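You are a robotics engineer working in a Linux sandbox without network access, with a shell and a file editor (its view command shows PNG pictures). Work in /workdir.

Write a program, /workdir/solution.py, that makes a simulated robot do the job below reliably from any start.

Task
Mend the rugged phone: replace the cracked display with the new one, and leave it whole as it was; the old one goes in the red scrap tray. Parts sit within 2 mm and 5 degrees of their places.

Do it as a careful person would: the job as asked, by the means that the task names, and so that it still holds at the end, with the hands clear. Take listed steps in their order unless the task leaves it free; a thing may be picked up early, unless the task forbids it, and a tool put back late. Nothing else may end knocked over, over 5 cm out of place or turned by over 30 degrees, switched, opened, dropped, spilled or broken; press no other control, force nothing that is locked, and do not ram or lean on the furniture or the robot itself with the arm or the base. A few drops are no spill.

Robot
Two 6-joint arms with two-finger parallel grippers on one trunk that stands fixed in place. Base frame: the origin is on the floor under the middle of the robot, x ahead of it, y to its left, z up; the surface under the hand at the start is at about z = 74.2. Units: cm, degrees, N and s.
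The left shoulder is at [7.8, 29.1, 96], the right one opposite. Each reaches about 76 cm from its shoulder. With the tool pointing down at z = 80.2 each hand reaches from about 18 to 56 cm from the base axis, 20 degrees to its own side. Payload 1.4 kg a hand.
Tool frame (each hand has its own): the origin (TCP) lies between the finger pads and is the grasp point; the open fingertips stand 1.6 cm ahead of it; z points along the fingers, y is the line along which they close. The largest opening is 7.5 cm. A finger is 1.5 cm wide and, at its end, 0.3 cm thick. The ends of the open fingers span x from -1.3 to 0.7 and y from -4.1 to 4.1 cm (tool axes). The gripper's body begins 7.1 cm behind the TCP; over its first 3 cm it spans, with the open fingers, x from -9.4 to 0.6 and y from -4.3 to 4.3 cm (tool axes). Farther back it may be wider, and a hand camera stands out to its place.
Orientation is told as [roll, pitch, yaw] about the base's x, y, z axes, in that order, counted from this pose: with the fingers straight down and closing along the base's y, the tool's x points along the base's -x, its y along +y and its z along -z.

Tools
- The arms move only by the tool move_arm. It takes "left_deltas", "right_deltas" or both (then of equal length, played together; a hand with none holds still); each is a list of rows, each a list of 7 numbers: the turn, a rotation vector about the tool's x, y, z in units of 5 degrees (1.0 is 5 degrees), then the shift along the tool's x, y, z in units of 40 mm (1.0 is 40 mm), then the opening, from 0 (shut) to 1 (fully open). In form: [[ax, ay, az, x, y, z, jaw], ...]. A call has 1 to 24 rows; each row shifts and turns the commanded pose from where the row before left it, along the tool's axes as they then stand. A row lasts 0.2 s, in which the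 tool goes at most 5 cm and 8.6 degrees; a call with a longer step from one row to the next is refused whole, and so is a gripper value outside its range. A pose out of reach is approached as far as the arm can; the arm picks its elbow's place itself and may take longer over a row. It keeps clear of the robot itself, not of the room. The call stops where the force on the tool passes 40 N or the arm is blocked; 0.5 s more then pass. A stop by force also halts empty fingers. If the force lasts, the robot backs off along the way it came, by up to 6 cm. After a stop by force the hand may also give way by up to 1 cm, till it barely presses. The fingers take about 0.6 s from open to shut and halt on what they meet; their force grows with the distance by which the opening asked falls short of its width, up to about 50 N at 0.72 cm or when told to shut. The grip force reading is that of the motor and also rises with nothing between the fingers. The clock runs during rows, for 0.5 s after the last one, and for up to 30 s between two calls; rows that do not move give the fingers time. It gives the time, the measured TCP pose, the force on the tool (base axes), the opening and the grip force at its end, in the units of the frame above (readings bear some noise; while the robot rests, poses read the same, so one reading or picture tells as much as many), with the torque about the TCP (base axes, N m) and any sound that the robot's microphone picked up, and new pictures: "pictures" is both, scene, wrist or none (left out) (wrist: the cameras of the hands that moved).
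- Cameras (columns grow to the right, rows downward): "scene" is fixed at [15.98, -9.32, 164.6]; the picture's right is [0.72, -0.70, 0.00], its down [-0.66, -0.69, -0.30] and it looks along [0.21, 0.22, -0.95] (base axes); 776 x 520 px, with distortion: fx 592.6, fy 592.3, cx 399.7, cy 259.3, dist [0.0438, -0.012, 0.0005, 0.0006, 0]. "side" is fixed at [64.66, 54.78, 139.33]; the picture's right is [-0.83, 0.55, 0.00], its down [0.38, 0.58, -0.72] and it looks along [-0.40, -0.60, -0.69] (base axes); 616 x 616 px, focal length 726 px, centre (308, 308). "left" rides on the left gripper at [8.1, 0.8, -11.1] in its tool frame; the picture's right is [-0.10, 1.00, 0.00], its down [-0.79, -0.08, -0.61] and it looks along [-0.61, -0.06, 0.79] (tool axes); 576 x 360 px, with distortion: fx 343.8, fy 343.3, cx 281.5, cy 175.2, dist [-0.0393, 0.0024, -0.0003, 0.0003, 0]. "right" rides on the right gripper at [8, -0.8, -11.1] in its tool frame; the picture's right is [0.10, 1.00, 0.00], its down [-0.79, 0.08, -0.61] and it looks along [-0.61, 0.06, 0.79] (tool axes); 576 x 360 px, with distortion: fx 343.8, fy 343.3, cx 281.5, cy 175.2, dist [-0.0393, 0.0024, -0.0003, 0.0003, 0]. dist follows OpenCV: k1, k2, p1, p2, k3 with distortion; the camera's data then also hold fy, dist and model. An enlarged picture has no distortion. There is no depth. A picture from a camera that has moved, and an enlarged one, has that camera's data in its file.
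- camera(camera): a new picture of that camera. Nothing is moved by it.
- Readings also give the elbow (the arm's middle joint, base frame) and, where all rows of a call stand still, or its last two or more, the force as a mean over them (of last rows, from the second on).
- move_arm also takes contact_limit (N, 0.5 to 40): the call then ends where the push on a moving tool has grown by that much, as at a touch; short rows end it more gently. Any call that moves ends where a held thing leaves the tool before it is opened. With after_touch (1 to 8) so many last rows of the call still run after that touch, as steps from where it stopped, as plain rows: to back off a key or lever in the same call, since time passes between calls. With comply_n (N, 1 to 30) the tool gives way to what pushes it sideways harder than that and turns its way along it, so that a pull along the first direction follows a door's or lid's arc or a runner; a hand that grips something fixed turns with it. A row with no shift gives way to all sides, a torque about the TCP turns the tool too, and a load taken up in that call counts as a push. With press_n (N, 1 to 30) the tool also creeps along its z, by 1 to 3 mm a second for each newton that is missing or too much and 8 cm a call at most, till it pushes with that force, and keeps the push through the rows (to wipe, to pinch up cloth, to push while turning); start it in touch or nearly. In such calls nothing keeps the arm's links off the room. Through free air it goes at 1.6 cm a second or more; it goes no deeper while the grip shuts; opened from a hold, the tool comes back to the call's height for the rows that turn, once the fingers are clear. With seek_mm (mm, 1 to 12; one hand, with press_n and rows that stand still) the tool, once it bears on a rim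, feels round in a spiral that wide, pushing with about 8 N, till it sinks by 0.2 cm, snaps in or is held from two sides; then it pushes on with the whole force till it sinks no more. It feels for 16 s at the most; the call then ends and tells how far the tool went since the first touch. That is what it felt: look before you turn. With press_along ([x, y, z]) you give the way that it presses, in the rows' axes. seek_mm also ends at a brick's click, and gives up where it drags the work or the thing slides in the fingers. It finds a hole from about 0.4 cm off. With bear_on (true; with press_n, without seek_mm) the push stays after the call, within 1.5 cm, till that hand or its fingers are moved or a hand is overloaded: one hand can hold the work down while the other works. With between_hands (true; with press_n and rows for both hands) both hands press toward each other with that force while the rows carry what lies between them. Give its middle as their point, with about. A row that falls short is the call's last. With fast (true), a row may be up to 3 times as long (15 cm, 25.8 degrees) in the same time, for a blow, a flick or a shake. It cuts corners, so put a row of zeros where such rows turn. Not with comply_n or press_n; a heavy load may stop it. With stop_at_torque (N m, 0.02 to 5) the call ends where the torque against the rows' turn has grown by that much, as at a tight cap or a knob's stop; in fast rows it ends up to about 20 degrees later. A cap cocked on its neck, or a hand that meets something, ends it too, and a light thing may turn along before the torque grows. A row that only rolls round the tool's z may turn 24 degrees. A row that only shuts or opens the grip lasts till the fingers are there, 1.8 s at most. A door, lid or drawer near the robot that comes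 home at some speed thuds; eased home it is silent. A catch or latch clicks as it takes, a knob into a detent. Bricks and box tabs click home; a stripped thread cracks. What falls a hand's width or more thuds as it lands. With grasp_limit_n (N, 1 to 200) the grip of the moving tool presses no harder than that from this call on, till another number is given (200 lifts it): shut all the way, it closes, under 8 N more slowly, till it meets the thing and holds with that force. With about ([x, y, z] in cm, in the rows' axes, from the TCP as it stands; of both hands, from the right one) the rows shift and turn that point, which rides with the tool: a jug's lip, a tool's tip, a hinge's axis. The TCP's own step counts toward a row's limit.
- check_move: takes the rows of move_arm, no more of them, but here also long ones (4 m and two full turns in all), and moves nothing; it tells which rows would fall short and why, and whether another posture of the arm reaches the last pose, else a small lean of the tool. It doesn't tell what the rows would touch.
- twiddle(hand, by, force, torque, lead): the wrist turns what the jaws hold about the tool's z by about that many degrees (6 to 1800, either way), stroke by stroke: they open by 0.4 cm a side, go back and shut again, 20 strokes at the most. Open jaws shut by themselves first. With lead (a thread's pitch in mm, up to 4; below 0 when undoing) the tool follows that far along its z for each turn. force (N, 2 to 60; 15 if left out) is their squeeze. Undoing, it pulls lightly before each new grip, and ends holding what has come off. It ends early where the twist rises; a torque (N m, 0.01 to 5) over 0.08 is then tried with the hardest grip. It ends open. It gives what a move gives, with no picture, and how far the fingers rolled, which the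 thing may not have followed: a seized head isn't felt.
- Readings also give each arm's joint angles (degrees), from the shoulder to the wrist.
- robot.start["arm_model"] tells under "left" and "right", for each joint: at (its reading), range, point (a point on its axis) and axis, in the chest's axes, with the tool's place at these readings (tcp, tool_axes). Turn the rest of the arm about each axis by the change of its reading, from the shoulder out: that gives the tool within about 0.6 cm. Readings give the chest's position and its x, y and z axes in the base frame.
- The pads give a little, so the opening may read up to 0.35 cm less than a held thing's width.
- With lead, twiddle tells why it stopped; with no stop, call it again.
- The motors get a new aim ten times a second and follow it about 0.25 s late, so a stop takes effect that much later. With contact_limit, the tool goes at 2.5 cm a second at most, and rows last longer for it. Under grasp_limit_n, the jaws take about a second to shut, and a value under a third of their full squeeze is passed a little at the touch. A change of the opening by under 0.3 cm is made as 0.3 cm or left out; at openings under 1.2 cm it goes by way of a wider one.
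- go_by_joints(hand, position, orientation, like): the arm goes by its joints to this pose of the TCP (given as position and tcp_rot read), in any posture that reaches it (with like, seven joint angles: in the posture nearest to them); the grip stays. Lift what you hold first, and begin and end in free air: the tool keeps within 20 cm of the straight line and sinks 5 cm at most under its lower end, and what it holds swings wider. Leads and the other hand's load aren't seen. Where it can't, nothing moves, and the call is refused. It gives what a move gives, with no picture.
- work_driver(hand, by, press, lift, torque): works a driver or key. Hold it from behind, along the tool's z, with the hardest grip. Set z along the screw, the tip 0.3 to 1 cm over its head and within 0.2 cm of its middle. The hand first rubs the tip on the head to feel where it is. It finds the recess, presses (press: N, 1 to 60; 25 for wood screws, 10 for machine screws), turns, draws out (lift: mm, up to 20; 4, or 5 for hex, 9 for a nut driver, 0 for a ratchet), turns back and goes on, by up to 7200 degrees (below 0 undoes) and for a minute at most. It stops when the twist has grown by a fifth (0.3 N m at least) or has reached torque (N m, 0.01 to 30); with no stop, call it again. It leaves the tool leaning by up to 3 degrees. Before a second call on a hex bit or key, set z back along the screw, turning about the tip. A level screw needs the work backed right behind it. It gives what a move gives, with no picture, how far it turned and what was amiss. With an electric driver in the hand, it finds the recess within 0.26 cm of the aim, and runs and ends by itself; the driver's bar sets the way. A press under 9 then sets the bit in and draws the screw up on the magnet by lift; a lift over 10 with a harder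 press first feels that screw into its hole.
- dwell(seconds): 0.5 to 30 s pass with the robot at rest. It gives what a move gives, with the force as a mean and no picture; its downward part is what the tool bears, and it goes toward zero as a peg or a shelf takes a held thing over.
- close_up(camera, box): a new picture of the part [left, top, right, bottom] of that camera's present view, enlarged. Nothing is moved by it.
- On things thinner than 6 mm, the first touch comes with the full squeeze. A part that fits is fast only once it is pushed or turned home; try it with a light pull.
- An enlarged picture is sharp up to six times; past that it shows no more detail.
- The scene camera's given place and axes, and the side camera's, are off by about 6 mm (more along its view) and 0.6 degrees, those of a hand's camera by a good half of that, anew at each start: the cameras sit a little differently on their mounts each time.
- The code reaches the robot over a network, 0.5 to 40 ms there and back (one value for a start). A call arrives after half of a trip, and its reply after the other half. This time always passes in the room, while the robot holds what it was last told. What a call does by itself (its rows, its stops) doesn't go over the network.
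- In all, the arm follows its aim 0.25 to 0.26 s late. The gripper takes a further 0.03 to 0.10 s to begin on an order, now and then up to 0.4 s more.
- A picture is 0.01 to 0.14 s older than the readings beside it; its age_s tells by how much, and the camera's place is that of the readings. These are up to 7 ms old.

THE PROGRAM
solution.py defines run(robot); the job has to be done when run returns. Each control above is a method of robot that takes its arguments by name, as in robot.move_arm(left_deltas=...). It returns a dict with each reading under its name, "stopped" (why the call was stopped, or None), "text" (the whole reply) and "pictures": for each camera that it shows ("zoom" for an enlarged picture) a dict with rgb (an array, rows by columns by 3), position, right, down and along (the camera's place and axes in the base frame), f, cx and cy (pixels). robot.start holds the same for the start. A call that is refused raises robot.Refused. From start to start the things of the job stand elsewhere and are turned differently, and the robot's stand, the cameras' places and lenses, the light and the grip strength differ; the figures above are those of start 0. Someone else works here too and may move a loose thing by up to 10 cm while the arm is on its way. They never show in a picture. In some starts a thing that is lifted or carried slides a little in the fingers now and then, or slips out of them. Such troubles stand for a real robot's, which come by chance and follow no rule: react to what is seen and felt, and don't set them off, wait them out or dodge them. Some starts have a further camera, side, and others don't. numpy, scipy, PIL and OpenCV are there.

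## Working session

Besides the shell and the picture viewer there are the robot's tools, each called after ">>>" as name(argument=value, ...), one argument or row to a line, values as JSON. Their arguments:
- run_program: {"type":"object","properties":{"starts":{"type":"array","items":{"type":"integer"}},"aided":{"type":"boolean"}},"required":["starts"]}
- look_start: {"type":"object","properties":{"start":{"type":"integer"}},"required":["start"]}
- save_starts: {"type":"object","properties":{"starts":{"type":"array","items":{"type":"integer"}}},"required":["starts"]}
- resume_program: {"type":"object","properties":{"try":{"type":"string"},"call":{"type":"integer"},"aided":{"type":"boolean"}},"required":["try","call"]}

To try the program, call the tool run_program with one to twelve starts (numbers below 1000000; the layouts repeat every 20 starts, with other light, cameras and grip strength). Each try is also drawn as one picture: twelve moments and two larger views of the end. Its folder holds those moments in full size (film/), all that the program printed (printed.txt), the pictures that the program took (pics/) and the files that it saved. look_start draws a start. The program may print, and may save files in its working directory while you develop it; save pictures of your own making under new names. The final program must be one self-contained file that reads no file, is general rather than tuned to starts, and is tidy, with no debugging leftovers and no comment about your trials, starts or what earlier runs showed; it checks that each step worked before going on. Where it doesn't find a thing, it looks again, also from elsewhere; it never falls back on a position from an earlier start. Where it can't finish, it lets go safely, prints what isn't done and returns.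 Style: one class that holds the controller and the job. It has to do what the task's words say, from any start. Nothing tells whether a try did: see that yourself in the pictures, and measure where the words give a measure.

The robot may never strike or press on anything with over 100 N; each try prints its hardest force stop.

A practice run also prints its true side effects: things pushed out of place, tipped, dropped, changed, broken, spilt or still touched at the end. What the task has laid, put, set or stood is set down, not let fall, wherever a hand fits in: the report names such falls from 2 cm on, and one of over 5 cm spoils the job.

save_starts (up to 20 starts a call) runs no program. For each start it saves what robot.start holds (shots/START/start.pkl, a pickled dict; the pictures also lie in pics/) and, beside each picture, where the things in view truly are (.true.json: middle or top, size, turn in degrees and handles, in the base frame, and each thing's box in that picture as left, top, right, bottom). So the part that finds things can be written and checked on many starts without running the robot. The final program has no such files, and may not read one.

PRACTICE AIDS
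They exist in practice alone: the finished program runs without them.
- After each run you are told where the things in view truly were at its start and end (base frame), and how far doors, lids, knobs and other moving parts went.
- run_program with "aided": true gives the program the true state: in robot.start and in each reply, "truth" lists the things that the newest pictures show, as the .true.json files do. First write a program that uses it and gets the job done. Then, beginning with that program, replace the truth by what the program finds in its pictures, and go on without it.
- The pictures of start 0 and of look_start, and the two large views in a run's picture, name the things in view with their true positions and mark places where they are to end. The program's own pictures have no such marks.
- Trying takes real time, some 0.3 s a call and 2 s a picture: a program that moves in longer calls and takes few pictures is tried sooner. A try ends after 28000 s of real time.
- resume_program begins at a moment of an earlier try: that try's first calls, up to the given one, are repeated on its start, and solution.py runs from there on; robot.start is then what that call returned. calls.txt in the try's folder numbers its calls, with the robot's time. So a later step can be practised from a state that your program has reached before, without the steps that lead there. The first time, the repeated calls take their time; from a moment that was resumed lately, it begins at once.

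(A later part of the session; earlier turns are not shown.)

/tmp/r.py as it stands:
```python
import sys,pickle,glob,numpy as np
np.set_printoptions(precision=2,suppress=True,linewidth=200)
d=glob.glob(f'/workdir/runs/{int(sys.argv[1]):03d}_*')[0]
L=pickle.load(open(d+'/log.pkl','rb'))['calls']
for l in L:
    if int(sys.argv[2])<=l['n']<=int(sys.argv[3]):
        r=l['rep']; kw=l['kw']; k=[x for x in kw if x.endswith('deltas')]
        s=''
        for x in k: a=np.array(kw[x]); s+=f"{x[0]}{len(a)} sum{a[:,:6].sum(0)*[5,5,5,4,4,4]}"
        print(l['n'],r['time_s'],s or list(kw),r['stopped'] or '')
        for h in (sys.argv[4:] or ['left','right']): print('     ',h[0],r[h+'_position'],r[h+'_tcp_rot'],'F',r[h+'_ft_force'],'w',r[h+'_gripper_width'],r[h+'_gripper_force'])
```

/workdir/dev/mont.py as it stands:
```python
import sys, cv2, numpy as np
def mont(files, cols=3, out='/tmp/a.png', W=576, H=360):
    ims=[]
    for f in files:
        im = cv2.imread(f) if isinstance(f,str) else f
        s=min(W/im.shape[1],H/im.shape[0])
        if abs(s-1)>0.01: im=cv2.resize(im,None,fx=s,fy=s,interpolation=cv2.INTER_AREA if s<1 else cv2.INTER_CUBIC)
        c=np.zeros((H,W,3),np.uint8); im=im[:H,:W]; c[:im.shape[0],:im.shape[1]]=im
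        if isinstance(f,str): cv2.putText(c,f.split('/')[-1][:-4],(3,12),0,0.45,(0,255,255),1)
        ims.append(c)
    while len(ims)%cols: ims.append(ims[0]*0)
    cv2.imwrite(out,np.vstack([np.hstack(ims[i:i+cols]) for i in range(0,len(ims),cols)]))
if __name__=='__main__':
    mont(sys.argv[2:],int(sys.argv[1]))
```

>>> run_program(
  starts=[72,62,71,60],
)

```text
start 72: the program ran to its end; ended at 462 s after 341 calls; force stops 0; side effects: none; picture: runs/047_start72/film.png
truly, at the start (base frame, cm): rugged phone body middle [48.0, 14.5, 76.3], turned -90.0 degrees; new display middle [35.9, 26.8, 75.5], turned -120.0 degrees; phone bezel middle [48.0, 14.5, 77.0], turned -90.0 degrees; orange bumper middle [54.6, 14.5, 77.1], turned -90.0 degrees; grey bumper middle [41.3, 14.5, 77.1], turned -90.0 degrees; cracked display middle [48.0, 14.5, 76.8], turned -90.0 degrees; scrap top [48.0, -8.0, 74.6], turned -90.0 degrees; screen rest middle [35.9, 26.8, 74.7], turned -123.0 degrees; red scrap tray middle [48.0, -8.0, 75.4], turned -90.0 degrees; purple cloth middle [46.8, -33.2, 75.5], its own corners [[50.0, -26.5, 74.2], [43.8, -31.9, 74.1], [41.2, -43.6, 74.1], [57.6, -32.1, 74.1]], 25% lying open
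truly, at the end (base frame, cm): rugged phone body middle [48.0, 14.5, 76.3], turned -90.0 degrees; new display middle [35.9, 26.8, 75.5], turned -120.0 degrees; display bracket middle [54.0, 14.5, 76.9], turned -90.0 degrees; display bracket middle [42.0, 14.5, 76.9], turned -90.0 degrees; phone bezel middle [48.9, 13.4, 77.4], turned -43.0 degrees; orange bumper middle [34.9, 16.8, 74.9], turned -90.0 degrees; grey bumper middle [37.9, 35.5, 74.9], turned -90.0 degrees; cracked display middle [48.0, 14.5, 76.8], turned -90.0 degrees; scrap top [48.0, -8.0, 74.6], turned -90.0 degrees; screen rest middle [35.9, 26.8, 74.7], turned -123.0 degrees; purple cloth middle [46.8, -33.2, 75.5], its own corners [[50.0, -26.5, 74.2], [43.8, -31.9, 74.1], [41.2, -43.6, 74.1], [57.6, -32.1, 74.1]], 25% lying open; red scrap tray middle [48.0, -8.0, 75.4], turned -90.0 degrees
0 ok ; 6 ok ; 10 right ok ; 16 left ok ; 25 ok ; 33 grey bumper ok ; Trouble: stopped in row 8 (right hand): the arm was blocked (hand on something outside); the commanded pose is now the measured one.
76 orange bumper ok 1; Trouble: stopped in row 20 (left hand): the held thing left the tool; the commanded pose is now the measured one.
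Trouble: the bezel is nowhere to be seen.
Trouble: the bezel is nowhere to be seen.
Trouble: the bezel is nowhere to be seen.
Trouble: the bezel is nowhere to be seen.
Trouble: the bezel is nowhere to be seen.
125 bezel FAILED 5; 337 ok ; Not done: take off the bezel, take off the near bracket, take off the far bracket, lay the cracked display in the tray, fit the new display, fit the far bracket, fit the near bracket, fit the bezel, fit the orange bumper, fit the grey bumper.
calls 341 t 462.4

start 62: the program ran to its end; ended at 448 s after 301 calls; force stops 0; side effects: none; picture: runs/047_start62/film.png
truly, at the start (base frame, cm): rugged phone body middle [43.0, -0.5, 76.3], turned -90.0 degrees; new display middle [41.8, 19.1, 75.5], turned -70.0 degrees; phone bezel middle [43.0, -0.5, 77.0], turned -90.0 degrees; orange bumper middle [49.6, -0.5, 77.1], turned -90.0 degrees; grey bumper middle [36.4, -0.5, 77.1], turned -90.0 degrees; cracked display middle [43.0, -0.5, 76.8], turned -90.0 degrees; scrap top [43.0, -23.0, 74.6], turned -90.0 degrees; red scrap tray middle [43.0, -23.0, 75.4], turned -90.0 degrees; purple cloth middle [41.8, -48.2, 75.5], its own corners [[45.0, -41.5, 74.2], [38.7, -46.9, 74.1], [36.2, -58.6, 74.1], [52.6, -47.1, 74.1]], 25% lying open
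truly, at the end (base frame, cm): rugged phone body middle [43.0, -0.5, 76.3], turned -90.0 degrees; new display middle [41.8, 19.1, 75.5], turned -70.0 degrees; phone bezel middle [43.0, -0.5, 77.0], turned -90.0 degrees; orange bumper middle [47.6, 10.0, 74.9], turned -90.0 degrees; grey bumper middle [43.1, 10.0, 74.9], turned -90.0 degrees; cracked display middle [43.0, -0.4, 76.8], turned -90.0 degrees; scrap top [43.0, -23.0, 74.6], turned -90.0 degrees; red scrap tray middle [43.0, -23.0, 75.4], turned -90.0 degrees; purple cloth middle [41.8, -48.2, 75.5], its own corners [[45.0, -41.5, 74.2], [38.7, -46.9, 74.1], [36.2, -58.6, 74.1], [52.6, -47.1, 74.1]], 25% lying open
0 ok ; 6 ok ; 10 right ok ; 16 left ok ; 24 ok ; 28 grey bumper ok ; 67 orange bumper ok ; Trouble: the phone does not look as expected to the right hand.
Trouble: the phone does not look as expected to the right hand.
Trouble: the phone does not look as expected to the right hand.
Trouble: the phone does not look as expected to the right hand.
Trouble: the phone does not look as expected to the right hand.
Trouble: the phone does not look as expected to the right hand.
111 bezel FAILED 5; 291 ok ; Not done: take off the bezel, take off the near bracket, take off the far bracket, lay the cracked display in the tray, fit the new display, fit the far bracket, fit the near bracket, fit the bezel, fit the orange bumper, fit the grey bumper.
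calls 301 t 447.8

start 71: the program ran to its end; ended at 407 s after 300 calls; force stops 0; side effects: none; picture: runs/047_start71/film.png
truly, at the start (base frame, cm): rugged phone body middle [43.0, 9.5, 76.3], turned -90.0 degrees; new display middle [51.0, 28.5, 75.5], turned -51.0 degrees; phone bezel middle [43.0, 9.5, 77.0], turned -90.0 degrees; orange bumper middle [49.6, 9.5, 77.1], turned -90.0 degrees; grey bumper middle [36.3, 9.5, 77.1], turned -90.0 degrees; cracked display middle [43.0, 9.5, 76.8], turned -90.0 degrees; scrap top [43.0, -13.0, 74.6], turned -90.0 degrees; red scrap tray middle [43.0, -13.0, 75.4], turned -90.0 degrees; screen rest middle [51.0, 28.5, 74.7], turned -54.0 degrees; leaflet middle [66.0, -3.3, 87.5], turned -97.0 degrees; purple cloth middle [41.8, -38.2, 75.5], its own corners [[45.0, -31.5, 74.2], [38.8, -36.9, 74.1], [36.2, -48.6, 74.1], [52.6, -37.1, 74.1]], 25% lying open
truly, at the end (base frame, cm): rugged phone body middle [43.0, 9.5, 76.3], turned -90.0 degrees; new display middle [51.0, 28.5, 75.5], turned -51.0 degrees; display bracket middle [29.3, 20.8, 74.4], turned -90.0 degrees; display bracket middle [43.5, 20.2, 74.4], turned -90.0 degrees; phone bezel middle [39.3, 34.3, 74.5], turned -90.0 degrees; orange bumper middle [34.4, 20.7, 74.9], turned -90.0 degrees; grey bumper middle [39.3, 20.7, 74.9], turned -91.0 degrees; cracked display middle [43.0, 9.5, 76.8], turned -90.0 degrees; scrap top [43.0, -13.0, 74.6], turned -90.0 degrees; purple cloth middle [41.8, -38.2, 75.5], its own corners [[45.0, -31.5, 74.2], [38.8, -36.9, 74.1], [36.2, -48.6, 74.1], [52.6, -37.1, 74.1]], 25% lying open; screen rest middle [51.0, 28.5, 74.7], turned -54.0 degrees; red scrap tray middle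 [43.0, -13.0, 75.4], turned -90.0 degrees
0 ok ; 6 ok ; 10 right ok ; 16 left ok ; 23 ok ; 27 grey bumper ok ; Trouble: stopped in row 8 (right hand): the arm was blocked (hand on something outside); the commanded pose is now the measured one.
69 orange bumper ok 1; 152 bezel ok ; 197 near bracket ok ; 222 far bracket ok ; Trouble: the cracked display was not where it had been.
Trouble: the cracked display was not where it had been.
Trouble: the cracked display was not where it had been.
Trouble: the cracked display was not where it had been.
Trouble: the cracked display was not where it had been.
Trouble: the cracked display was not where it had been.
246 cracked display FAILED 5; 294 ok ; Not done: lay the cracked display in the tray, fit the new display, fit the far bracket, fit the near bracket, fit the bezel, fit the orange bumper, fit the grey bumper.
calls 300 t 406.9

start 60: the program ran to its end; ended at 759 s after 582 calls; force stops 0; side effects: none; picture: runs/047_start60/film.png
truly, at the start (base frame, cm): rugged phone body middle [38.0, 9.5, 76.3], turned -90.0 degrees; new display middle [38.8, 24.8, 75.5], turned -80.0 degrees; phone bezel middle [38.0, 9.5, 77.0], turned -90.0 degrees; orange bumper middle [44.6, 9.5, 77.1], turned -90.0 degrees; grey bumper middle [31.3, 9.5, 77.1], turned -90.0 degrees; cracked display middle [38.0, 9.5, 76.8], turned -90.0 degrees; scrap top [38.0, -13.0, 74.6], turned -90.0 degrees; screen rest middle [38.8, 24.8, 74.7], turned -83.0 degrees; red scrap tray middle [38.0, -13.0, 75.4], turned -90.0 degrees; purple cloth middle [36.8, -38.2, 75.5], its own corners [[40.0, -31.5, 74.2], [33.8, -36.9, 74.1], [31.2, -48.6, 74.1], [47.6, -37.1, 74.1]], 25% lying open; leaflet middle [64.9,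 5.1, 87.5], turned -99.0 degrees
truly, at the end (base frame, cm): rugged phone body middle [38.0, 9.5, 76.3], turned -90.0 degrees; new display middle [38.8, 24.8, 75.5], turned -80.0 degrees; display bracket middle [44.8, 34.0, 74.4], turned -90.0 degrees; display bracket middle [24.0, 21.0, 74.4], turned -90.0 degrees; phone bezel middle [34.5, 34.0, 74.5], turned -90.0 degrees; orange bumper middle [28.8, 20.8, 74.9], turned -90.0 degrees; grey bumper middle [34.5, -1.0, 74.9], turned -90.0 degrees; cracked display middle [37.0, 3.6, 75.7], turned -89.0 degrees; scrap top [38.0, -13.0, 74.6], turned -90.0 degrees; purple cloth middle [36.8, -38.2, 75.5], its own corners [[40.0, -31.5, 74.2], [33.8, -36.9, 74.1], [31.2, -48.6, 74.1], [47.6, -37.1, 74.1]], 25% lying open; red scrap tray middle [38.0, -13.0, 75.4], turned -90.0 degrees; screen rest middle [38.8, 24.8, 74.7], turned -83.0 degrees
0 ok ; 6 ok ; 10 right ok ; 16 left ok ; 23 ok ; 27 grey bumper ok ; 72 orange bumper ok ; Trouble: a pose was out of reach of the right arm.
Trouble: a pose was out of reach of the right arm.
Trouble: a pose was out of reach of the right arm.
Trouble: a pose was out of reach of the right arm.
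118 bezel ok 4; 323 near bracket ok ; 351 far bracket ok ; Trouble: stopped in row 8 (right hand): the held thing left the tool; the commanded pose is now the measured one.
Trouble: the cracked display is nowhere to be seen.
Trouble: the cracked display is nowhere to be seen.
Trouble: the cracked display is nowhere to be seen.
Trouble: the cracked display is nowhere to be seen.
Trouble: the cracked display is nowhere to be seen.
375 cracked display FAILED 5; 578 ok ; Not done: lay the cracked display in the tray, fit the new display, fit the far bracket, fit the near bracket, fit the bezel, fit the orange bumper, fit the grey bumper.
calls 582 t 758.7
```

```bash
cd /workdir && cat runs/047_start72/dev.txt | cut -c1-220 | sed -n 1,140p
```

```text
[0] ===== find_phone t=0
[6]    see s fixture s1.5 0.88 fixtu[ 0.16  0.12 -0.84 -0.24 -0.05 -0.61]
[6]   seek fixture [49.3  13.28 74.2  -0.61]
[6] ===== find_others t=6
[8]    see s tray s1.5 0.93 tray[ 1.08 -0.66 -2.62 -1.84  2.84 -1.31]
[8]   seek tray [49.28 -9.15 74.2  -1.36]
[10]    see s new dis s1.5 0.98 new d[ 0.03  0.36 -0.83 -0.64 -0.14 -0.61]
[10]   seek new display [ 37.45  25.55  75.3  -30.61]
[10] ===== get_ready right t=6
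[14]   calibrate right [ 0.01 -0.18 12.95]
[16] ===== get_ready left t=22
[21]   calibrate left [ 0.39 -0.22 13.99]
[25]    see l fixture s4 0.91 slack[ 1.17  1.24 -0.04 -2.43  0.77  2.62]
[25] ===== keep_room t=32
[29] CHECK right hand would fall short: row 2, 3, 4 (row 2: joint 4 at its end (1 is at the shoulder); short by 24.5 cm and 64.0 degrees; no clear posture reaches the last pose from here)
[33] CHECK right hand would fall short: row 4 (row 4: the arm would meet the other arm; short by 2.3 cm and 0.0 degrees; another posture of the arm reaches the last pose)
[33]   plan_pull bezel at -6.5 lean 31 hold -0.2 strength 12.3 q [30. 78. 58. -7. 35. 66.] apart 3.0
[33] =====  grey bumper t=32
[35] CHECK right hand would fall short: row 2, 3, 4 (row 2: joint 4 at its end (1 is at the shoulder); short by 29.1 cm and 78.0 degrees; no clear posture reaches the last pose from here)
[35]   plan_pull grey bumper at -0.5 lean 31 hold -0.5 strength 12.6 q [29. 77. 60. -8. 35. 58.] apart 3.8
[39]    see l fixture s2 0.84 slack[-0.08 -0.06  0.05  0.14 -0.24  0.01]
[39]    see l grey bu s0 0.99
[41]    see l fixture s0.6 0.88 slack[ 0.07  0.03  0.08 -0.08  0.04  0.02]
[41]    see l grey bu s0 0.74
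[47]    see l fixture s0 0.84 slack[-0.1  -0.09 -0.06  0.13 -0.25  0.01]
[47]    see l grey bu s0 0.67
[50]   grip w=6.53
[50]   grasp grey bumper w=6.53 lean 31 held [-0.08  0.    0.03 -0.99  0.21 -0.  ]
[51]   grip w=0.1
[54]    see r fixture s6 0.79 slack[0.85 0.52 1.83 0.14 0.46 2.67]
[56]    see r fixture s1.2 0.87 slack[ 0.01  0.34 -0.06 -0.25  0.19 -0.07]
[59]   hold_down tip [-0.48  0.64  2.78] want [-0.41  0.41  2.95] F [-0.9, -1.5, 9.6]
[60] HEARD pop
[65]    see l fixture s1 0.91 slack[-0.04 -0.01 -0.01 -0.07 -0.01 -0.07]
[76]    see l grey bu s1.3 1.00 grey [-0.02 -0.01 -0.17  0.01 -0.06  0.02]
[76]   lay grey bumper [39.6  34.6  74.2  -0.61] -> [38.87 34.44 74.03 -0.36]
[76] =====  orange bumper t=122
[78]   plan_pull orange bumper at -0.2 lean 14 hold 2.1 strength 8.3 q [ 38.  62.  96. -40.  57. -97.] apart 2.6
[81]    see l fixture s2 0.95 slack[ 0.11  0.06 -0.03  0.23  0.32 -0.02]
[81]    see l orange  s0 1.00
[83]    see l fixture s0.6 0.89 slack[ 0.04  0.15  0.02 -0.29  0.29  0.02]
[83]    see l orange  s0 0.97
[90]    see l fixture s0 0.86 slack[-0.17 -0.05 -0.13  0.05 -0.38 -0.09]
[90]    see l orange  s0 1.00
[95]   grip w=6.55
[95]   grasp orange bumper w=6.55 lean 14 held [-0.1   0.    0.16 -0.07  0.39  0.  ]
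[96]   grip w=0.1
[100]    see r fixture s6 0.91 slack[-1.02  0.19  1.24 -0.53  0.26  2.75]
[102]    see r fixture s1.2 0.84 slack[ 0.01 -0.39  0.16  0.39  0.14 -0.13]
[105] HEARD pop
stops so far: 1
stopped in row 8 (right hand): the arm w
[105] STOPPED stopped in row 8 (right hand): the arm was blocked (hand on something outside); the commanded pose is now the measured one
[107] TROUBLE in command stopped in row 8 (right hand): the arm was blocked (hand on something outside); the commanded pose is now the measured one
[125]    see l orange  s1.3 0.96 orang[-0.02  0.01 -0.13  0.    0.01 -0.3 ]
[125]   lay orange bumper [36.6  15.4  74.2  -0.61] -> [36.21 15.6  74.07 -1.04]
[125] =====  bezel t=191
[129] CHECK right hand would fall short: row 4 (row 4: the arm would meet the other arm; short by 1.0 cm and 0.0 degrees; no clear posture reaches the last pose from here; it does with the tool turned by [9.0, -1
[133] CHECK right hand would fall short: row 2, 3, 4 (row 2: joint 4 at its end (1 is at the shoulder); short by 22.5 cm and 56.0 degrees; no clear posture reaches the last pose from here; it does with the tool t
[133]   plan_pull bezel at -6.5 lean 31 hold -0.1 strength 12.3 q [30. 78. 58. -7. 35. 63.] apart 3.4
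[137]    see l fixture s2 0.96 slack[ 0.15 -0.1   0.16  0.09 -0.15  0.04]
[137]    see l bezel s0 0.98
[139]    see l fixture s0.6 0.96 slack[ 0.02 -0.05  0.02 -0.06 -0.06  0.08]
[139]    see l bezel s0 0.94
[144]    see l fixture s0 0.95 slack[ 0.05  0.04  0.   -0.05  0.12  0.02]
[144]    see l bezel s0 0.97
[146]   grip w=5.92
[146]   grasp bezel w=5.92 lean 31 held [ 0.01  0.   -0.09  0.04 -0.03  0.  ]
[147]   grip w=0.1
[150]    see r fixture s6 0.87 slack[ 0.78  0.43  1.69 -0.24  1.08  2.95]
[152]    see r fixture s1.2 0.98 slack[ 0.05  0.44 -0.01  0.39 -0.35  0.04]
[155]   hold_down tip [-0.02  1.18  2.86] want [-0.08  0.98  2.95] F [-2.5, -2.9, 10.7]
[158] HEARD pop
stops so far: 1
[163]    see l fixture s1 0.87 slack[-0.14 -0.06 -0.06  0.2  -0.04 -0.17]
[169] STOPPED stopped in row 20 (left hand): the held thing left the tool; the commanded pose is now the measured one
[171] TROUBLE in command stopped in row 20 (left hand): the held thing left the tool; the commanded pose is now the measured one
[177]    see l bezel s2 0.13 bezel[-0.02  2.55  0.21  0.02 -0.02  1.3 ]
[199]    see l bezel s1.5 0.17 bezel[ 0.22 -0.42 -0.11  1.44 -0.1   1.62]
[205] TROUBLE in seek the bezel is nowhere to be seen
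[210]    see l bezel s2 0.12 bezel[-0.33  2.48  0.16  0.   -0.02  0.5 ]
[232]    see l bezel s1.5 0.17 bezel[ 0.23 -0.39 -0.12  1.52 -0.24  1.8 ]
[238] TROUBLE in seek the bezel is nowhere to be seen
[243]    see l bezel s2 0.13 bezel[-0.    2.44  0.13 -0.02 -0.01  0.6 ]
[265]    see l bezel s1.5 0.16 bezel[ 0.21 -0.37 -0.16  1.48 -0.21  1.66]
[271] TROUBLE in seek the bezel is nowhere to be seen
[276]    see l bezel s2 0.13 bezel[0.35 2.45 0.28 0.04 0.   0.72]
[298]    see l bezel s1.5 0.17 bezel[ 0.22 -0.38 -0.11  1.43 -0.09  1.69]
[304] TROUBLE in seek the bezel is nowhere to be seen
[309]    see l bezel s2 0.13 bezel[-0.12  2.5   0.15 -0.01 -0.02  0.68]
[331]    see l bezel s1.5 0.17 bezel[ 0.12 -0.37 -0.15  1.27 -0.15  1.56]
[337] TROUBLE in seek the bezel is nowhere to be seen
[337] ===== withdraw t=458
```

View /workdir/runs/047_start72/film.png

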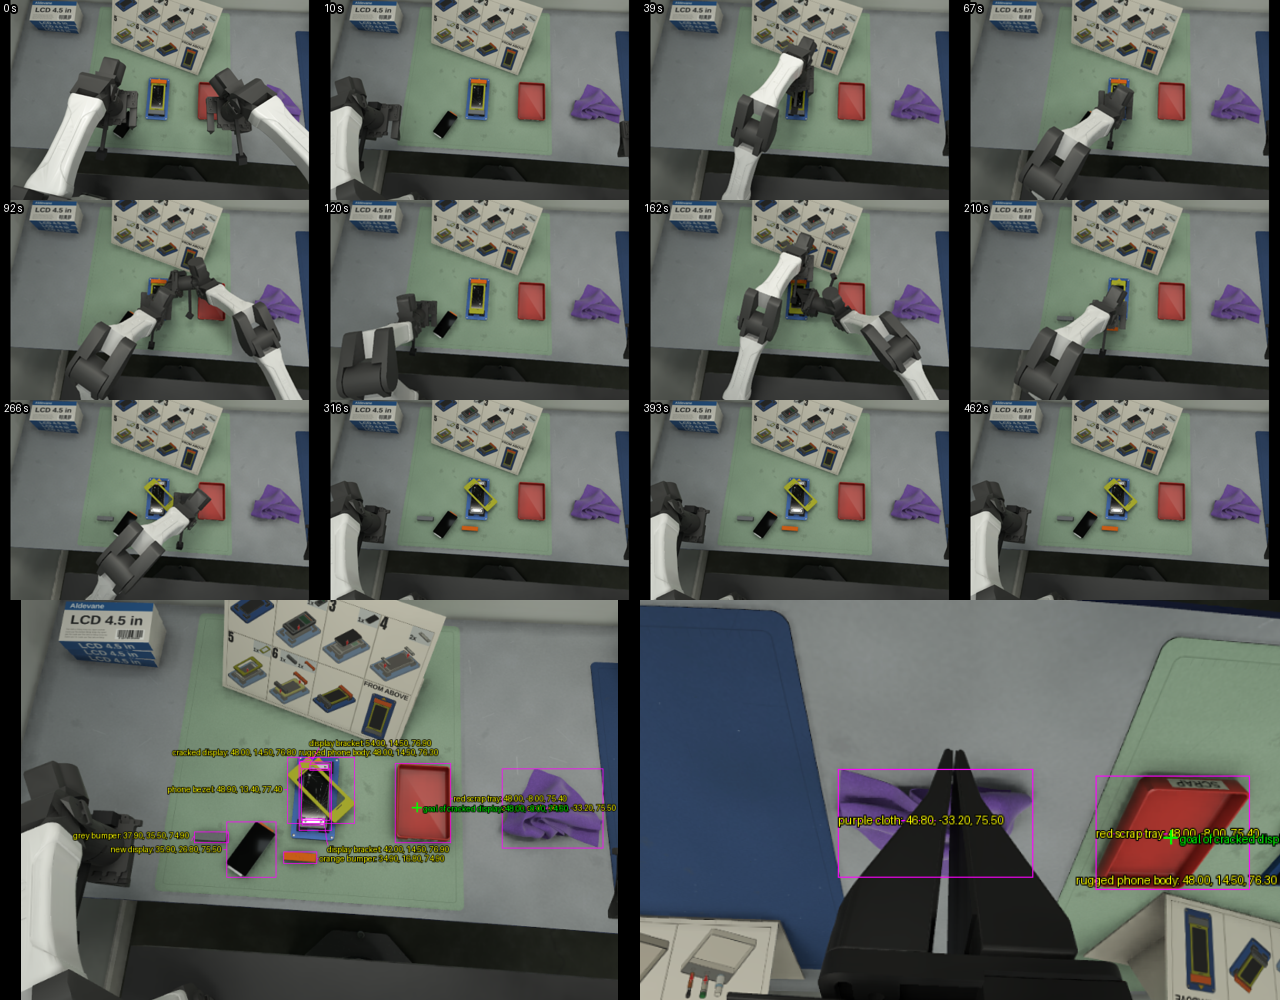

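```bash
cd /workdir && cat dev/r.py; python3 dev/r.py 47:72 144 172 left; rm -f /tmp/a.png; python3 dev/dv.py 47:72 1 2 144 163 177 199
```

```text
import sys,pickle,glob,numpy as np
np.set_printoptions(precision=2,suppress=True,linewidth=200)
a=sys.argv[1].split(':'); d=glob.glob(f'/workdir/runs/{int(a[0]):03d}_start'+(a[1] if a[1:] else '*'))[0]
L=pickle.load(open(d+'/log.pkl','rb'))['calls']
for l in L:
    if int(sys.argv[2])<=l['n']<=int(sys.argv[3]):
        r=l['rep']; kw=l['kw']; k=[x for x in kw if x.endswith('deltas')]
        s=''
        for x in k: a=np.array(kw[x]); s+=f"{x[0]}{len(a)} sum{a[:,:6].sum(0)*[5,5,5,4,4,4]}"
        print(l['n'],r['time_s'],s or list(kw),r['stopped'] or '')
        for h in (sys.argv[4:] or ['left','right']): print('     ',h[0],r[h+'_position'],r[h+'_tcp_rot'],'F',r[h+'_ft_force'],'w',r[h+'_gripper_width'],r[h+'_gripper_force'])
145 223.7 l1 sum[ 0.51 -1.46 -0.54 -1.27 -0.25 -0.81] 
      l [41.66, 14.49, 78.37] [3.8, -30.2, -3.4] F [1.6, -0.9, -0.7] w 7.5 0.2
146 225.6 l3 sum[-0. -0.  0.  0.  0.  0.] 
      l [41.65, 14.48, 78.38] [3.8, -30.2, -3.4] F [2.3, -0.9, 0.5] w 5.92 21.9
147 226.7 r3 sum[-0.  0.  0.  0.  0.  0.] 
      l [41.65, 14.48, 78.38] [3.8, -30.2, -3.4] F [2.0, -0.2, 0.2] w 5.92 22.5
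148 230.7 r17 sum[-69.48   6.61   2.12 -21.58  27.68  28.18] 
      l [41.64, 14.49, 78.38] [3.8, -30.2, -3.4] F [1.0, -1.0, 0.3] w 5.92 21.4
149 231.4 ['hand', 'position', 'orientation', 'like'] 
      l [41.64, 14.49, 78.38] [3.8, -30.2, -3.4] F [1.7, -0.8, 0.2] w 5.92 21.1
151 235.8 r9 sum[ 1.19  0.18  4.1   0.75 -0.2  10.77] 
      l [41.63, 14.49, 78.38] [3.8, -30.2, -3.4] F [1.2, 0.2, -0.4] w 5.92 22.2
153 236.9 r2 sum[-1.45 -1.31 -2.29 -0.28  3.65 -1.08] 
      l [41.62, 14.49, 78.38] [3.8, -30.2, -3.4] F [2.1, -1.1, 0.2] w 5.92 22.1
154 239.1 r8 sum[ 0.7   0.89  0.69 -0.26 -5.93  1.74] 
      l [41.62, 14.5, 78.38] [3.9, -30.2, -3.4] F [2.8, 0.2, 0.1] w 5.92 21.4
155 241.2 r8 sum[ 9.76 -1.81  7.04  0.88 -6.92  1.41] 
      l [41.62, 14.51, 78.4] [3.9, -30.3, -3.5] F [1.5, -1.4, 0.7] w 5.92 21.9
156 242.5 l4 sum[ 0.68 -1.74 -0.43 -1.68 -0.25 -1.48] 
      l [41.67, 14.46, 78.69] [4.0, -30.4, -3.6] F [2.0, -0.2, -6.4] w 5.92 21.4
157 244.2 l5 sum[-0.    0.   -0.   -0.25  0.03 -0.44] 
      l [41.71, 14.46, 78.91] [4.0, -30.3, -3.6] F [2.9, -0.3, -8.6] w 5.92 21.7
158 246.1 l7 sum[ 0.   -0.    0.   -0.3   0.04 -0.52] 
      l [41.71, 14.5, 79.58] [4.1, -30.5, -3.6] F [3.5, -1.8, -9.7] w 5.92 21.8
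159 247.0 r2 sum[-10.48   1.9   -8.82  -0.35   8.8   -2.36] 
      l [41.67, 14.52, 79.83] [4.1, -30.4, -3.6] F [2.0, -0.5, -5.9] w 5.92 21.8
160 249.7 r11 sum[  0.4   -0.     1.44   0.65   2.61 -10.78] 
      l [41.62, 14.55, 80.48] [4.0, -30.6, -3.6] F [0.7, 0.5, -3.6] w 5.92 21.8
161 253.7 r17 sum[ 69.75  -8.37  -4.72  20.99 -27.81 -29.82] 
      l [41.69, 14.5, 80.54] [4.0, -30.7, -3.6] F [-0.2, 1.3, -1.5] w 5.92 21.5
162 255.2 l5 sum[ 0.05 -0.49 -0.06 -1.05  0.08 -1.55] 
      l [41.66, 14.55, 82.18] [3.9, -30.8, -3.5] F [-1.3, 0.4, -3.4] w 5.92 21.7
165 260.0 l14 sum[-0.13  2.19  0.83  2.17 18.07  5.25] 
      l [43.14, 32.16, 78.81] [3.4, -29.6, -3.0] F [-2.2, -1.0, 0.4] w 5.92 21.3
166 260.7 ['hand', 'position', 'orientation', 'like'] 
      l [43.24, 32.12, 78.82] [3.2, -29.8, -3.2] F [-2.1, -1.3, 1.1] w 5.92 22.3
169 266.0 l20 sum[ -1.24   0.7   -0.26   0.98 -28.55  -2.26] stopped in row 20 (left hand): the held thing left the tool; the commanded pose is now the measured one
      l [41.62, 4.17, 79.03] [4.6, -30.9, -3.8] F [-0.1, -0.2, -0.3] w 2.7 0.0
170 266.7 ['hand', 'position', 'orientation', 'like'] 
      l [41.64, 4.2, 79.04] [4.6, -30.9, -3.8] F [-1.1, 0.8, -0.5] w 0.82 0.0
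171 267.4 ['hand', 'position', 'orientation', 'like'] 
      l [41.64, 4.2, 79.04] [4.6, -30.9, -3.8] F [0.0, -0.3, 0.6] w 0.01 0.0
172 268.1 l1 sum[ 0.27 -0.45 -0.3  -0.34 -0.07 -0.2 ] 
      l [41.67, 4.21, 79.05] [4.6, -31.0, -3.7] F [0.4, -0.8, 0.3] w 0.01 0.2
```

View /tmp/a.png

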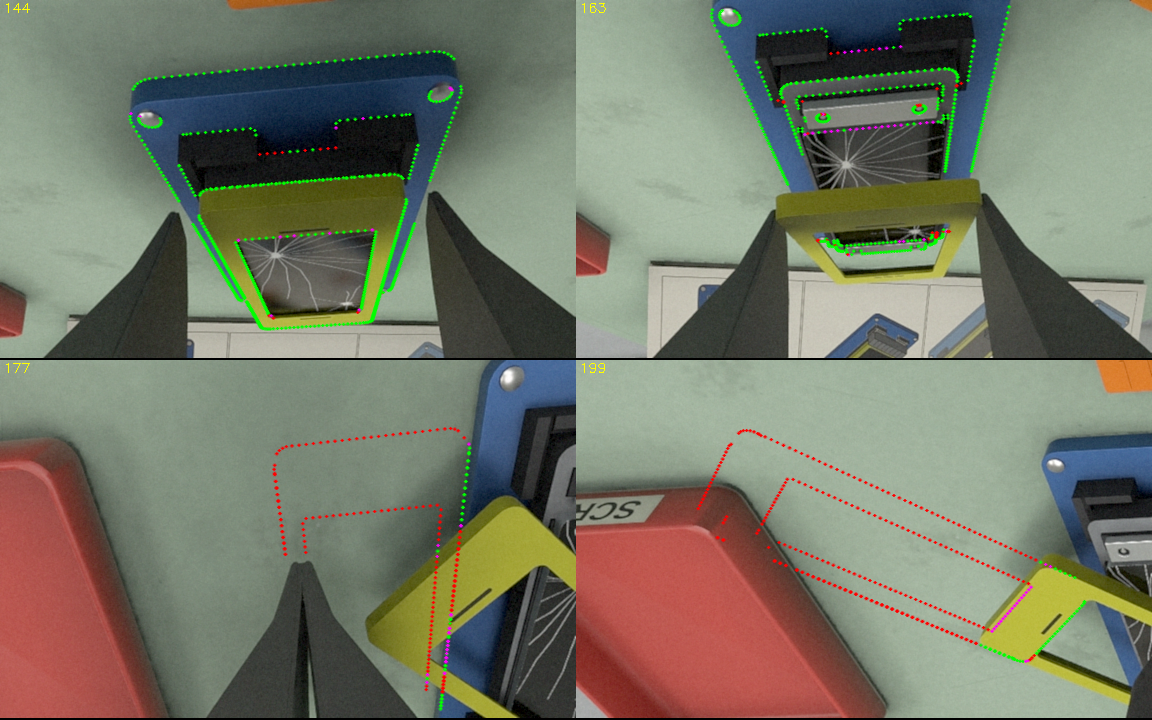

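```bash
cd /workdir && cat runs/047_start62/dev.txt | cut -c1-200 | sed -n 1,135p
```

```text
[0] ===== find_phone t=0
[6]    see s fixture s1.5 0.85 fixtu[-0.04  0.05 -0.13  0.02  0.02 -0.46]
[6]   seek fixture [43.32 -0.74 74.2  -0.46]
[6] ===== find_others t=6
[8]    see s tray s1.5 0.92 tray[ 0.74 -0.79 -2.28  0.35 -0.11 -0.45]
[8]   seek tray [ 43.29 -23.3   74.2   -0.45]
[10]    see s new dis s1.5 1.00 new d[ 0.39 -0.03 -0.89  0.08 -1.97 -2.9 ]
[10]   seek new display [42.33 18.8  75.3  19.6 ]
[10] ===== get_ready right t=6
[14]   calibrate right [-0.13 -0.05 13.69]
[16] ===== get_ready left t=20
[20]   calibrate left [-0.08  0.03 13.11]
[24]    see l fixture s4 0.94 slack[ 0.8  -0.59 -0.19  2.18 -1.64  0.96]
[24] ===== keep_room t=30
[28] CHECK right hand would fall short: row 4 (row 4: the arm would meet the other arm; short by 1.7 cm and 0.0 degrees; another posture of the arm reaches the last pose)
[28]   plan_pull bezel at -6.5 lean 31 hold -0.2 strength 13.0 q [25. 63. 62. 52. 57. 26.] apart 1.5
[28] =====  grey bumper t=30
[30] CHECK right hand would fall short: row 2, 3, 4 (row 2: joint 4 at its end (1 is at the shoulder); short by 16.8 cm and 64.0 degrees; no clear posture reaches the last pose from here; it does with
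[30]   plan_pull grey bumper at -0.5 lean 30 hold -1.1 strength 13.0 q [19. 60. 83. 23. 33. 28.] apart 3.1
[34]    see l fixture s2 0.91 slack[-0.11 -0.21 -0.58  0.3  -0.09 -1.55]
[34]    see l grey bu s0 0.93
[36]    see l fixture s0.6 0.88 slack[ 0.15  0.01  0.12 -0.17  0.22  0.12]
[36]    see l grey bu s0 0.73
[39]    see l fixture s0 0.83 slack[ 0.    0.    0.01  0.04 -0.2   0.06]
[39]    see l grey bu s0 0.71
[41]   grip w=6.55
[41]   grasp grey bumper w=6.55 lean 30 held [ 0.06 -0.   -0.01 -0.03 -0.51  0.  ]
[42]   grip w=0.0
[45]    see r fixture s6 0.94 slack[ 0.97  0.04  0.63 -1.14 -1.77 -7.57]
[47]    see r fixture s1.2 0.97 slack[ 0.1   0.67 -0.08 -1.94  0.8  -0.24]
[50] HEARD pop
[50]   hold_down tip [-1.03  0.77  2.56] want [-1.03  0.68  2.95] F [2.3, -0.7, 9.6]
[55]    see l fixture s1 0.88 slack[-0.22 -0.09 -0.12  0.02 -0.06 -0.09]
[67]    see l grey bu s1.3 0.79 grey [ 0.05 -0.04  0.16  0.05 -0.01 -0.94]
[67]   lay grey bumper [43.8  10.   74.2  -0.46] -> [43.67 10.09 74.36 -1.42]
[67] =====  orange bumper t=96
[69]   plan_pull orange bumper at -0.2 lean 16 hold 0.5 strength 12.9 q [ 27.  44. 132. -48.  74.  96.] apart 2.7
[73]    see l fixture s2 0.97 slack[-0.27  0.22  0.37 -0.17 -0.47  0.84]
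[73]    see l orange  s0 1.00
[75]    see l fixture s0.6 0.86 slack[-0.01  0.19  0.06 -0.15  0.11 -0.33]
[75]    see l orange  s0 1.00
[83]    see l fixture s0 0.85 slack[-0.09 -0.09 -0.08  0.06 -0.19 -0.  ]
[83]    see l orange  s0 0.98
[85]   grip w=6.55
[85]   grasp orange bumper w=6.55 lean 16 held [-0.06 -0.    0.03 -0.14 -0.1  -0.  ]
[86]   grip w=0.0
[89]    see r fixture s6 0.97 slack[ 2.3   0.55 -1.55 -4.61  1.44 -5.05]
[91]    see r fixture s1.2 0.98 slack[ 0.34 -0.05 -0.1  -0.82  0.56  0.4 ]
[94]   hold_down tip [0.57 1.   2.72] want [0.48 0.51 2.95] F [0.6, 0.9, 8.8]
[95] HEARD pop
[100]    see l fixture s1 0.99 slack[-0.04 -0.04 -0.2   0.08 -0.38  0.15]
[111]    see l orange  s1.3 1.00 orang[ 0.11 -0.02 -0.13  0.02  0.05 -0.45]
[111]   lay orange bumper [48.   10.   74.2  -0.46] -> [48.05 10.07 74.07 -0.81]
[111] =====  bezel t=153
[117] CHECK right hand would fall short: row 4 (row 4: the arm would meet the other arm; short by 2.1 cm and 0.0 degrees; another posture of the arm reaches the last pose)
[117]   plan_pull bezel at -6.5 lean 31 hold 0.1 strength 13.0 q [24. 62. 64. 50. 57. 26.] apart 1.6
[122]    see l fixture s2 0.96 slack[ 0.32 -0.07 -0.22 -0.07  0.84 -1.  ]
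[122]    see l bezel s0 0.98
[124]    see l fixture s0.6 0.96 slack[ 0.15 -0.02  0.13  0.06  0.13  0.2 ]
[124]    see l bezel s0 0.97
[128]    see l fixture s0 0.94 slack[-0.08 -0.07 -0.05  0.08 -0.09 -0.14]
[128]    see l bezel s0 0.95
[130]   grip w=5.91
[130]   grasp bezel w=5.91 lean 31 held [ 0.1  -0.    0.01 -0.13 -0.12  0.  ]
[131]   grip w=0.0
[134]    see r fixture s6 0.81 slack[-0.13  1.53  0.57 -0.   -0.92 -5.17]
[136]    see r fixture s1.2 0.00 slack[0. 0. 0. 0. 0. 0.]
[136]    see r fixture s3 0.00 slack[0. 0. 0. 0. 0. 0.]
[136] TROUBLE in see_phone the phone does not look as expected to the right hand
[147] CHECK right hand would fall short: row 2, 3, 4 (row 2: joint 6 at its end (1 is at the shoulder); short by 3.8 cm and 14.0 degrees; no clear posture reaches the last pose from here)
[147]   plan_pull bezel at -6.5 lean 31 hold 0.1 strength 13.0 q [24. 61. 66. 48. 56. 28.] apart 1.6
[150]    see l fixture s2 0.96 slack[-0.12  0.02 -0.1  -0.02 -0.13 -0.08]
[150]    see l bezel s0 0.98
[152]    see l fixture s0.6 0.95 slack[ 0.29 -0.05  0.08 -0.03  0.24  0.29]
[152]    see l bezel s0 0.97
[157]    see l fixture s0 0.95 slack[-0.12 -0.05 -0.06  0.19 -0.19 -0.08]
[157]    see l bezel s0 0.95
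[160]   grip w=5.91
[160]   grasp bezel w=5.91 lean 31 held [ 0.12 -0.   -0.02  0.39  0.53  0.  ]
[161]   grip w=0.0
[164]    see r fixture s6 0.89 slack[ 0.19  0.93  0.02 -2.56 -0.96 -5.88]
[166]    see r fixture s1.2 0.00 slack[0. 0. 0. 0. 0. 0.]
[166]    see r fixture s3 0.00 slack[0. 0. 0. 0. 0. 0.]
[166] TROUBLE in see_phone the phone does not look as expected to the right hand
[177] CHECK right hand would fall short: row 3, 4 (row 3: the arm would meet the other arm; short by 1.3 cm and 0.0 degrees; no clear posture reaches the last pose from here; it does with the tool tur
[177]   plan_pull bezel at -6.5 lean 31 hold -0.5 strength 13.0 q [24. 63. 65. 49. 52. 27.] apart 1.5
[181]    see l fixture s2 0.96 slack[-0.02  0.11  0.07 -0.32  0.11 -0.05]
[181]    see l bezel s0 0.98
[183]    see l fixture s0.6 0.96 slack[ 0.09  0.04  0.05  0.03  0.15 -0.  ]
[183]    see l bezel s0 0.97
[190]    see l fixture s0 0.94 slack[-0.15 -0.06 -0.05  0.25 -0.24 -0.09]
[190]    see l bezel s0 0.95
[192]   grip w=5.91
[192]   grasp bezel w=5.91 lean 31 held [ 0.17 -0.    0.12  0.1  -0.61  0.  ]
[193]   grip w=0.0
[196]    see r fixture s6 0.91 slack[ 0.19  0.82  0.22 -2.36 -0.45 -6.04]
[198]    see r fixture s1.2 0.00 slack[0. 0. 0. 0. 0. 0.]
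[198]    see r fixture s3 0.00 slack[0. 0. 0. 0. 0. 0.]
[198] TROUBLE in see_phone the phone does not look as expected to the right hand
[207] CHECK left hand would fall short: row 1, 2, 3, 4 (row 1: the arm can't take that pose from this posture; short by 1.2 cm and 3.0 degrees; no clear posture reaches the last pose from here; it doe
[209] CHECK right hand would fall short: row 2, 3, 4 (row 2: joint 6 at its end (1 is at the shoulder); short by 3.5 cm and 13.0 degrees; no clear posture reaches the last pose from here)
[209]   plan_pull bezel at -6.5 lean 31 hold -0.7 strength 13.0 q [24. 65. 59. 56. 54. 25.] apart 1.6
[213]    see l fixture s2 0.96 slack[ 0.09  0.01  0.   -0.05  0.18 -0.05]
[213]    see l bezel s0 0.98
[215]    see l fixture s0.6 0.96 slack[ 0.12 -0.03  0.02 -0.03  0.03  0.24]
[215]    see l bezel s0 0.98
[222]    see l fixture s0 0.94 slack[-0.13 -0.05 -0.11  0.09 -0.23  0.08]
[222]    see l bezel s0 0.95
[225]   grip w=5.91
[225]   grasp bezel w=5.91 lean 31 held [ 0.09 -0.   -0.07  0.04  0.82 -0.  ]
[226]   grip w=0.0
[229]    see r fixture s6 0.92 slack[ 0.42  1.09  0.39 -2.32 -3.86 -6.72]
[231]    see r fixture s1.2 0.00 slack[0. 0. 0. 0. 0. 0.]
[231]    see r fixture s3 0.00 slack[0. 0. 0. 0. 0. 0.]
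[231] TROUBLE in see_phone the phone does not look as expected to the right hand
[242] CHECK right hand would fall short: row 3, 4 (row 3: the arm would meet the other arm; short by 1.5 cm and 0.0 degrees; no clear posture reaches the last pose from here; it does with the tool tur
[242]   plan_pull bezel at -6.5 lean 31 hold -0.3 strength 13.0 q [24. 63. 63. 51. 54. 27.] apart 1.6
[246]    see l fixture s2 0.95 slack[-0.03  0.08  0.13 -0.29  0.07 -0.2 ]
[246]    see l bezel s0 0.97
[248]    see l fixture s0.6 0.96 slack[ 0.11  0.04 -0.01  0.09  0.2   0.11]
[248]    see l bezel s0 0.97
[251]    see l fixture s0 0.95 slack[-0.03 -0.01  0.02  0.1  -0.16 -0.18]
[251]    see l bezel s0 0.97
[253]   grip w=5.91
[253]   grasp bezel w=5.91 lean 31 held [ 0.04 -0.   -0.08 -0.2   0.15 -0.  ]
[254]   grip w=0.0
[257]    see r fixture s6 0.89 slack[ 0.09  1.24  0.34 -0.53 -0.35 -5.16]
[259]    see r fixture s1.2 0.00 slack[0. 0. 0. 0. 0. 0.]
[259]    see r fixture s3 0.00 slack[0. 0. 0. 0. 0. 0.]
[259] TROUBLE in see_phone the phone does not look as expected to the right hand
[270] CHECK right hand would fall short: row 2, 3, 4 (row 2: joint 4 at its end (1 is at the shoulder); short by 12.8 cm and 49.0 degrees; no clear posture reaches the last pose from here)
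[270]   plan_pull bezel at -6.5 lean 31 hold 0.0 strength 13.0 q [24. 62. 64. 50. 56. 25.] apart 1.5
[274]    see l fixture s2 0.96 slack[-0.21 -0.01 -0.09  0.02 -0.02 -0.  ]
[274]    see l bezel s0 0.97
[276]    see l fixture s0.6 0.95 slack[ 0.22  0.02  0.07 -0.13  0.1   0.  ]
```

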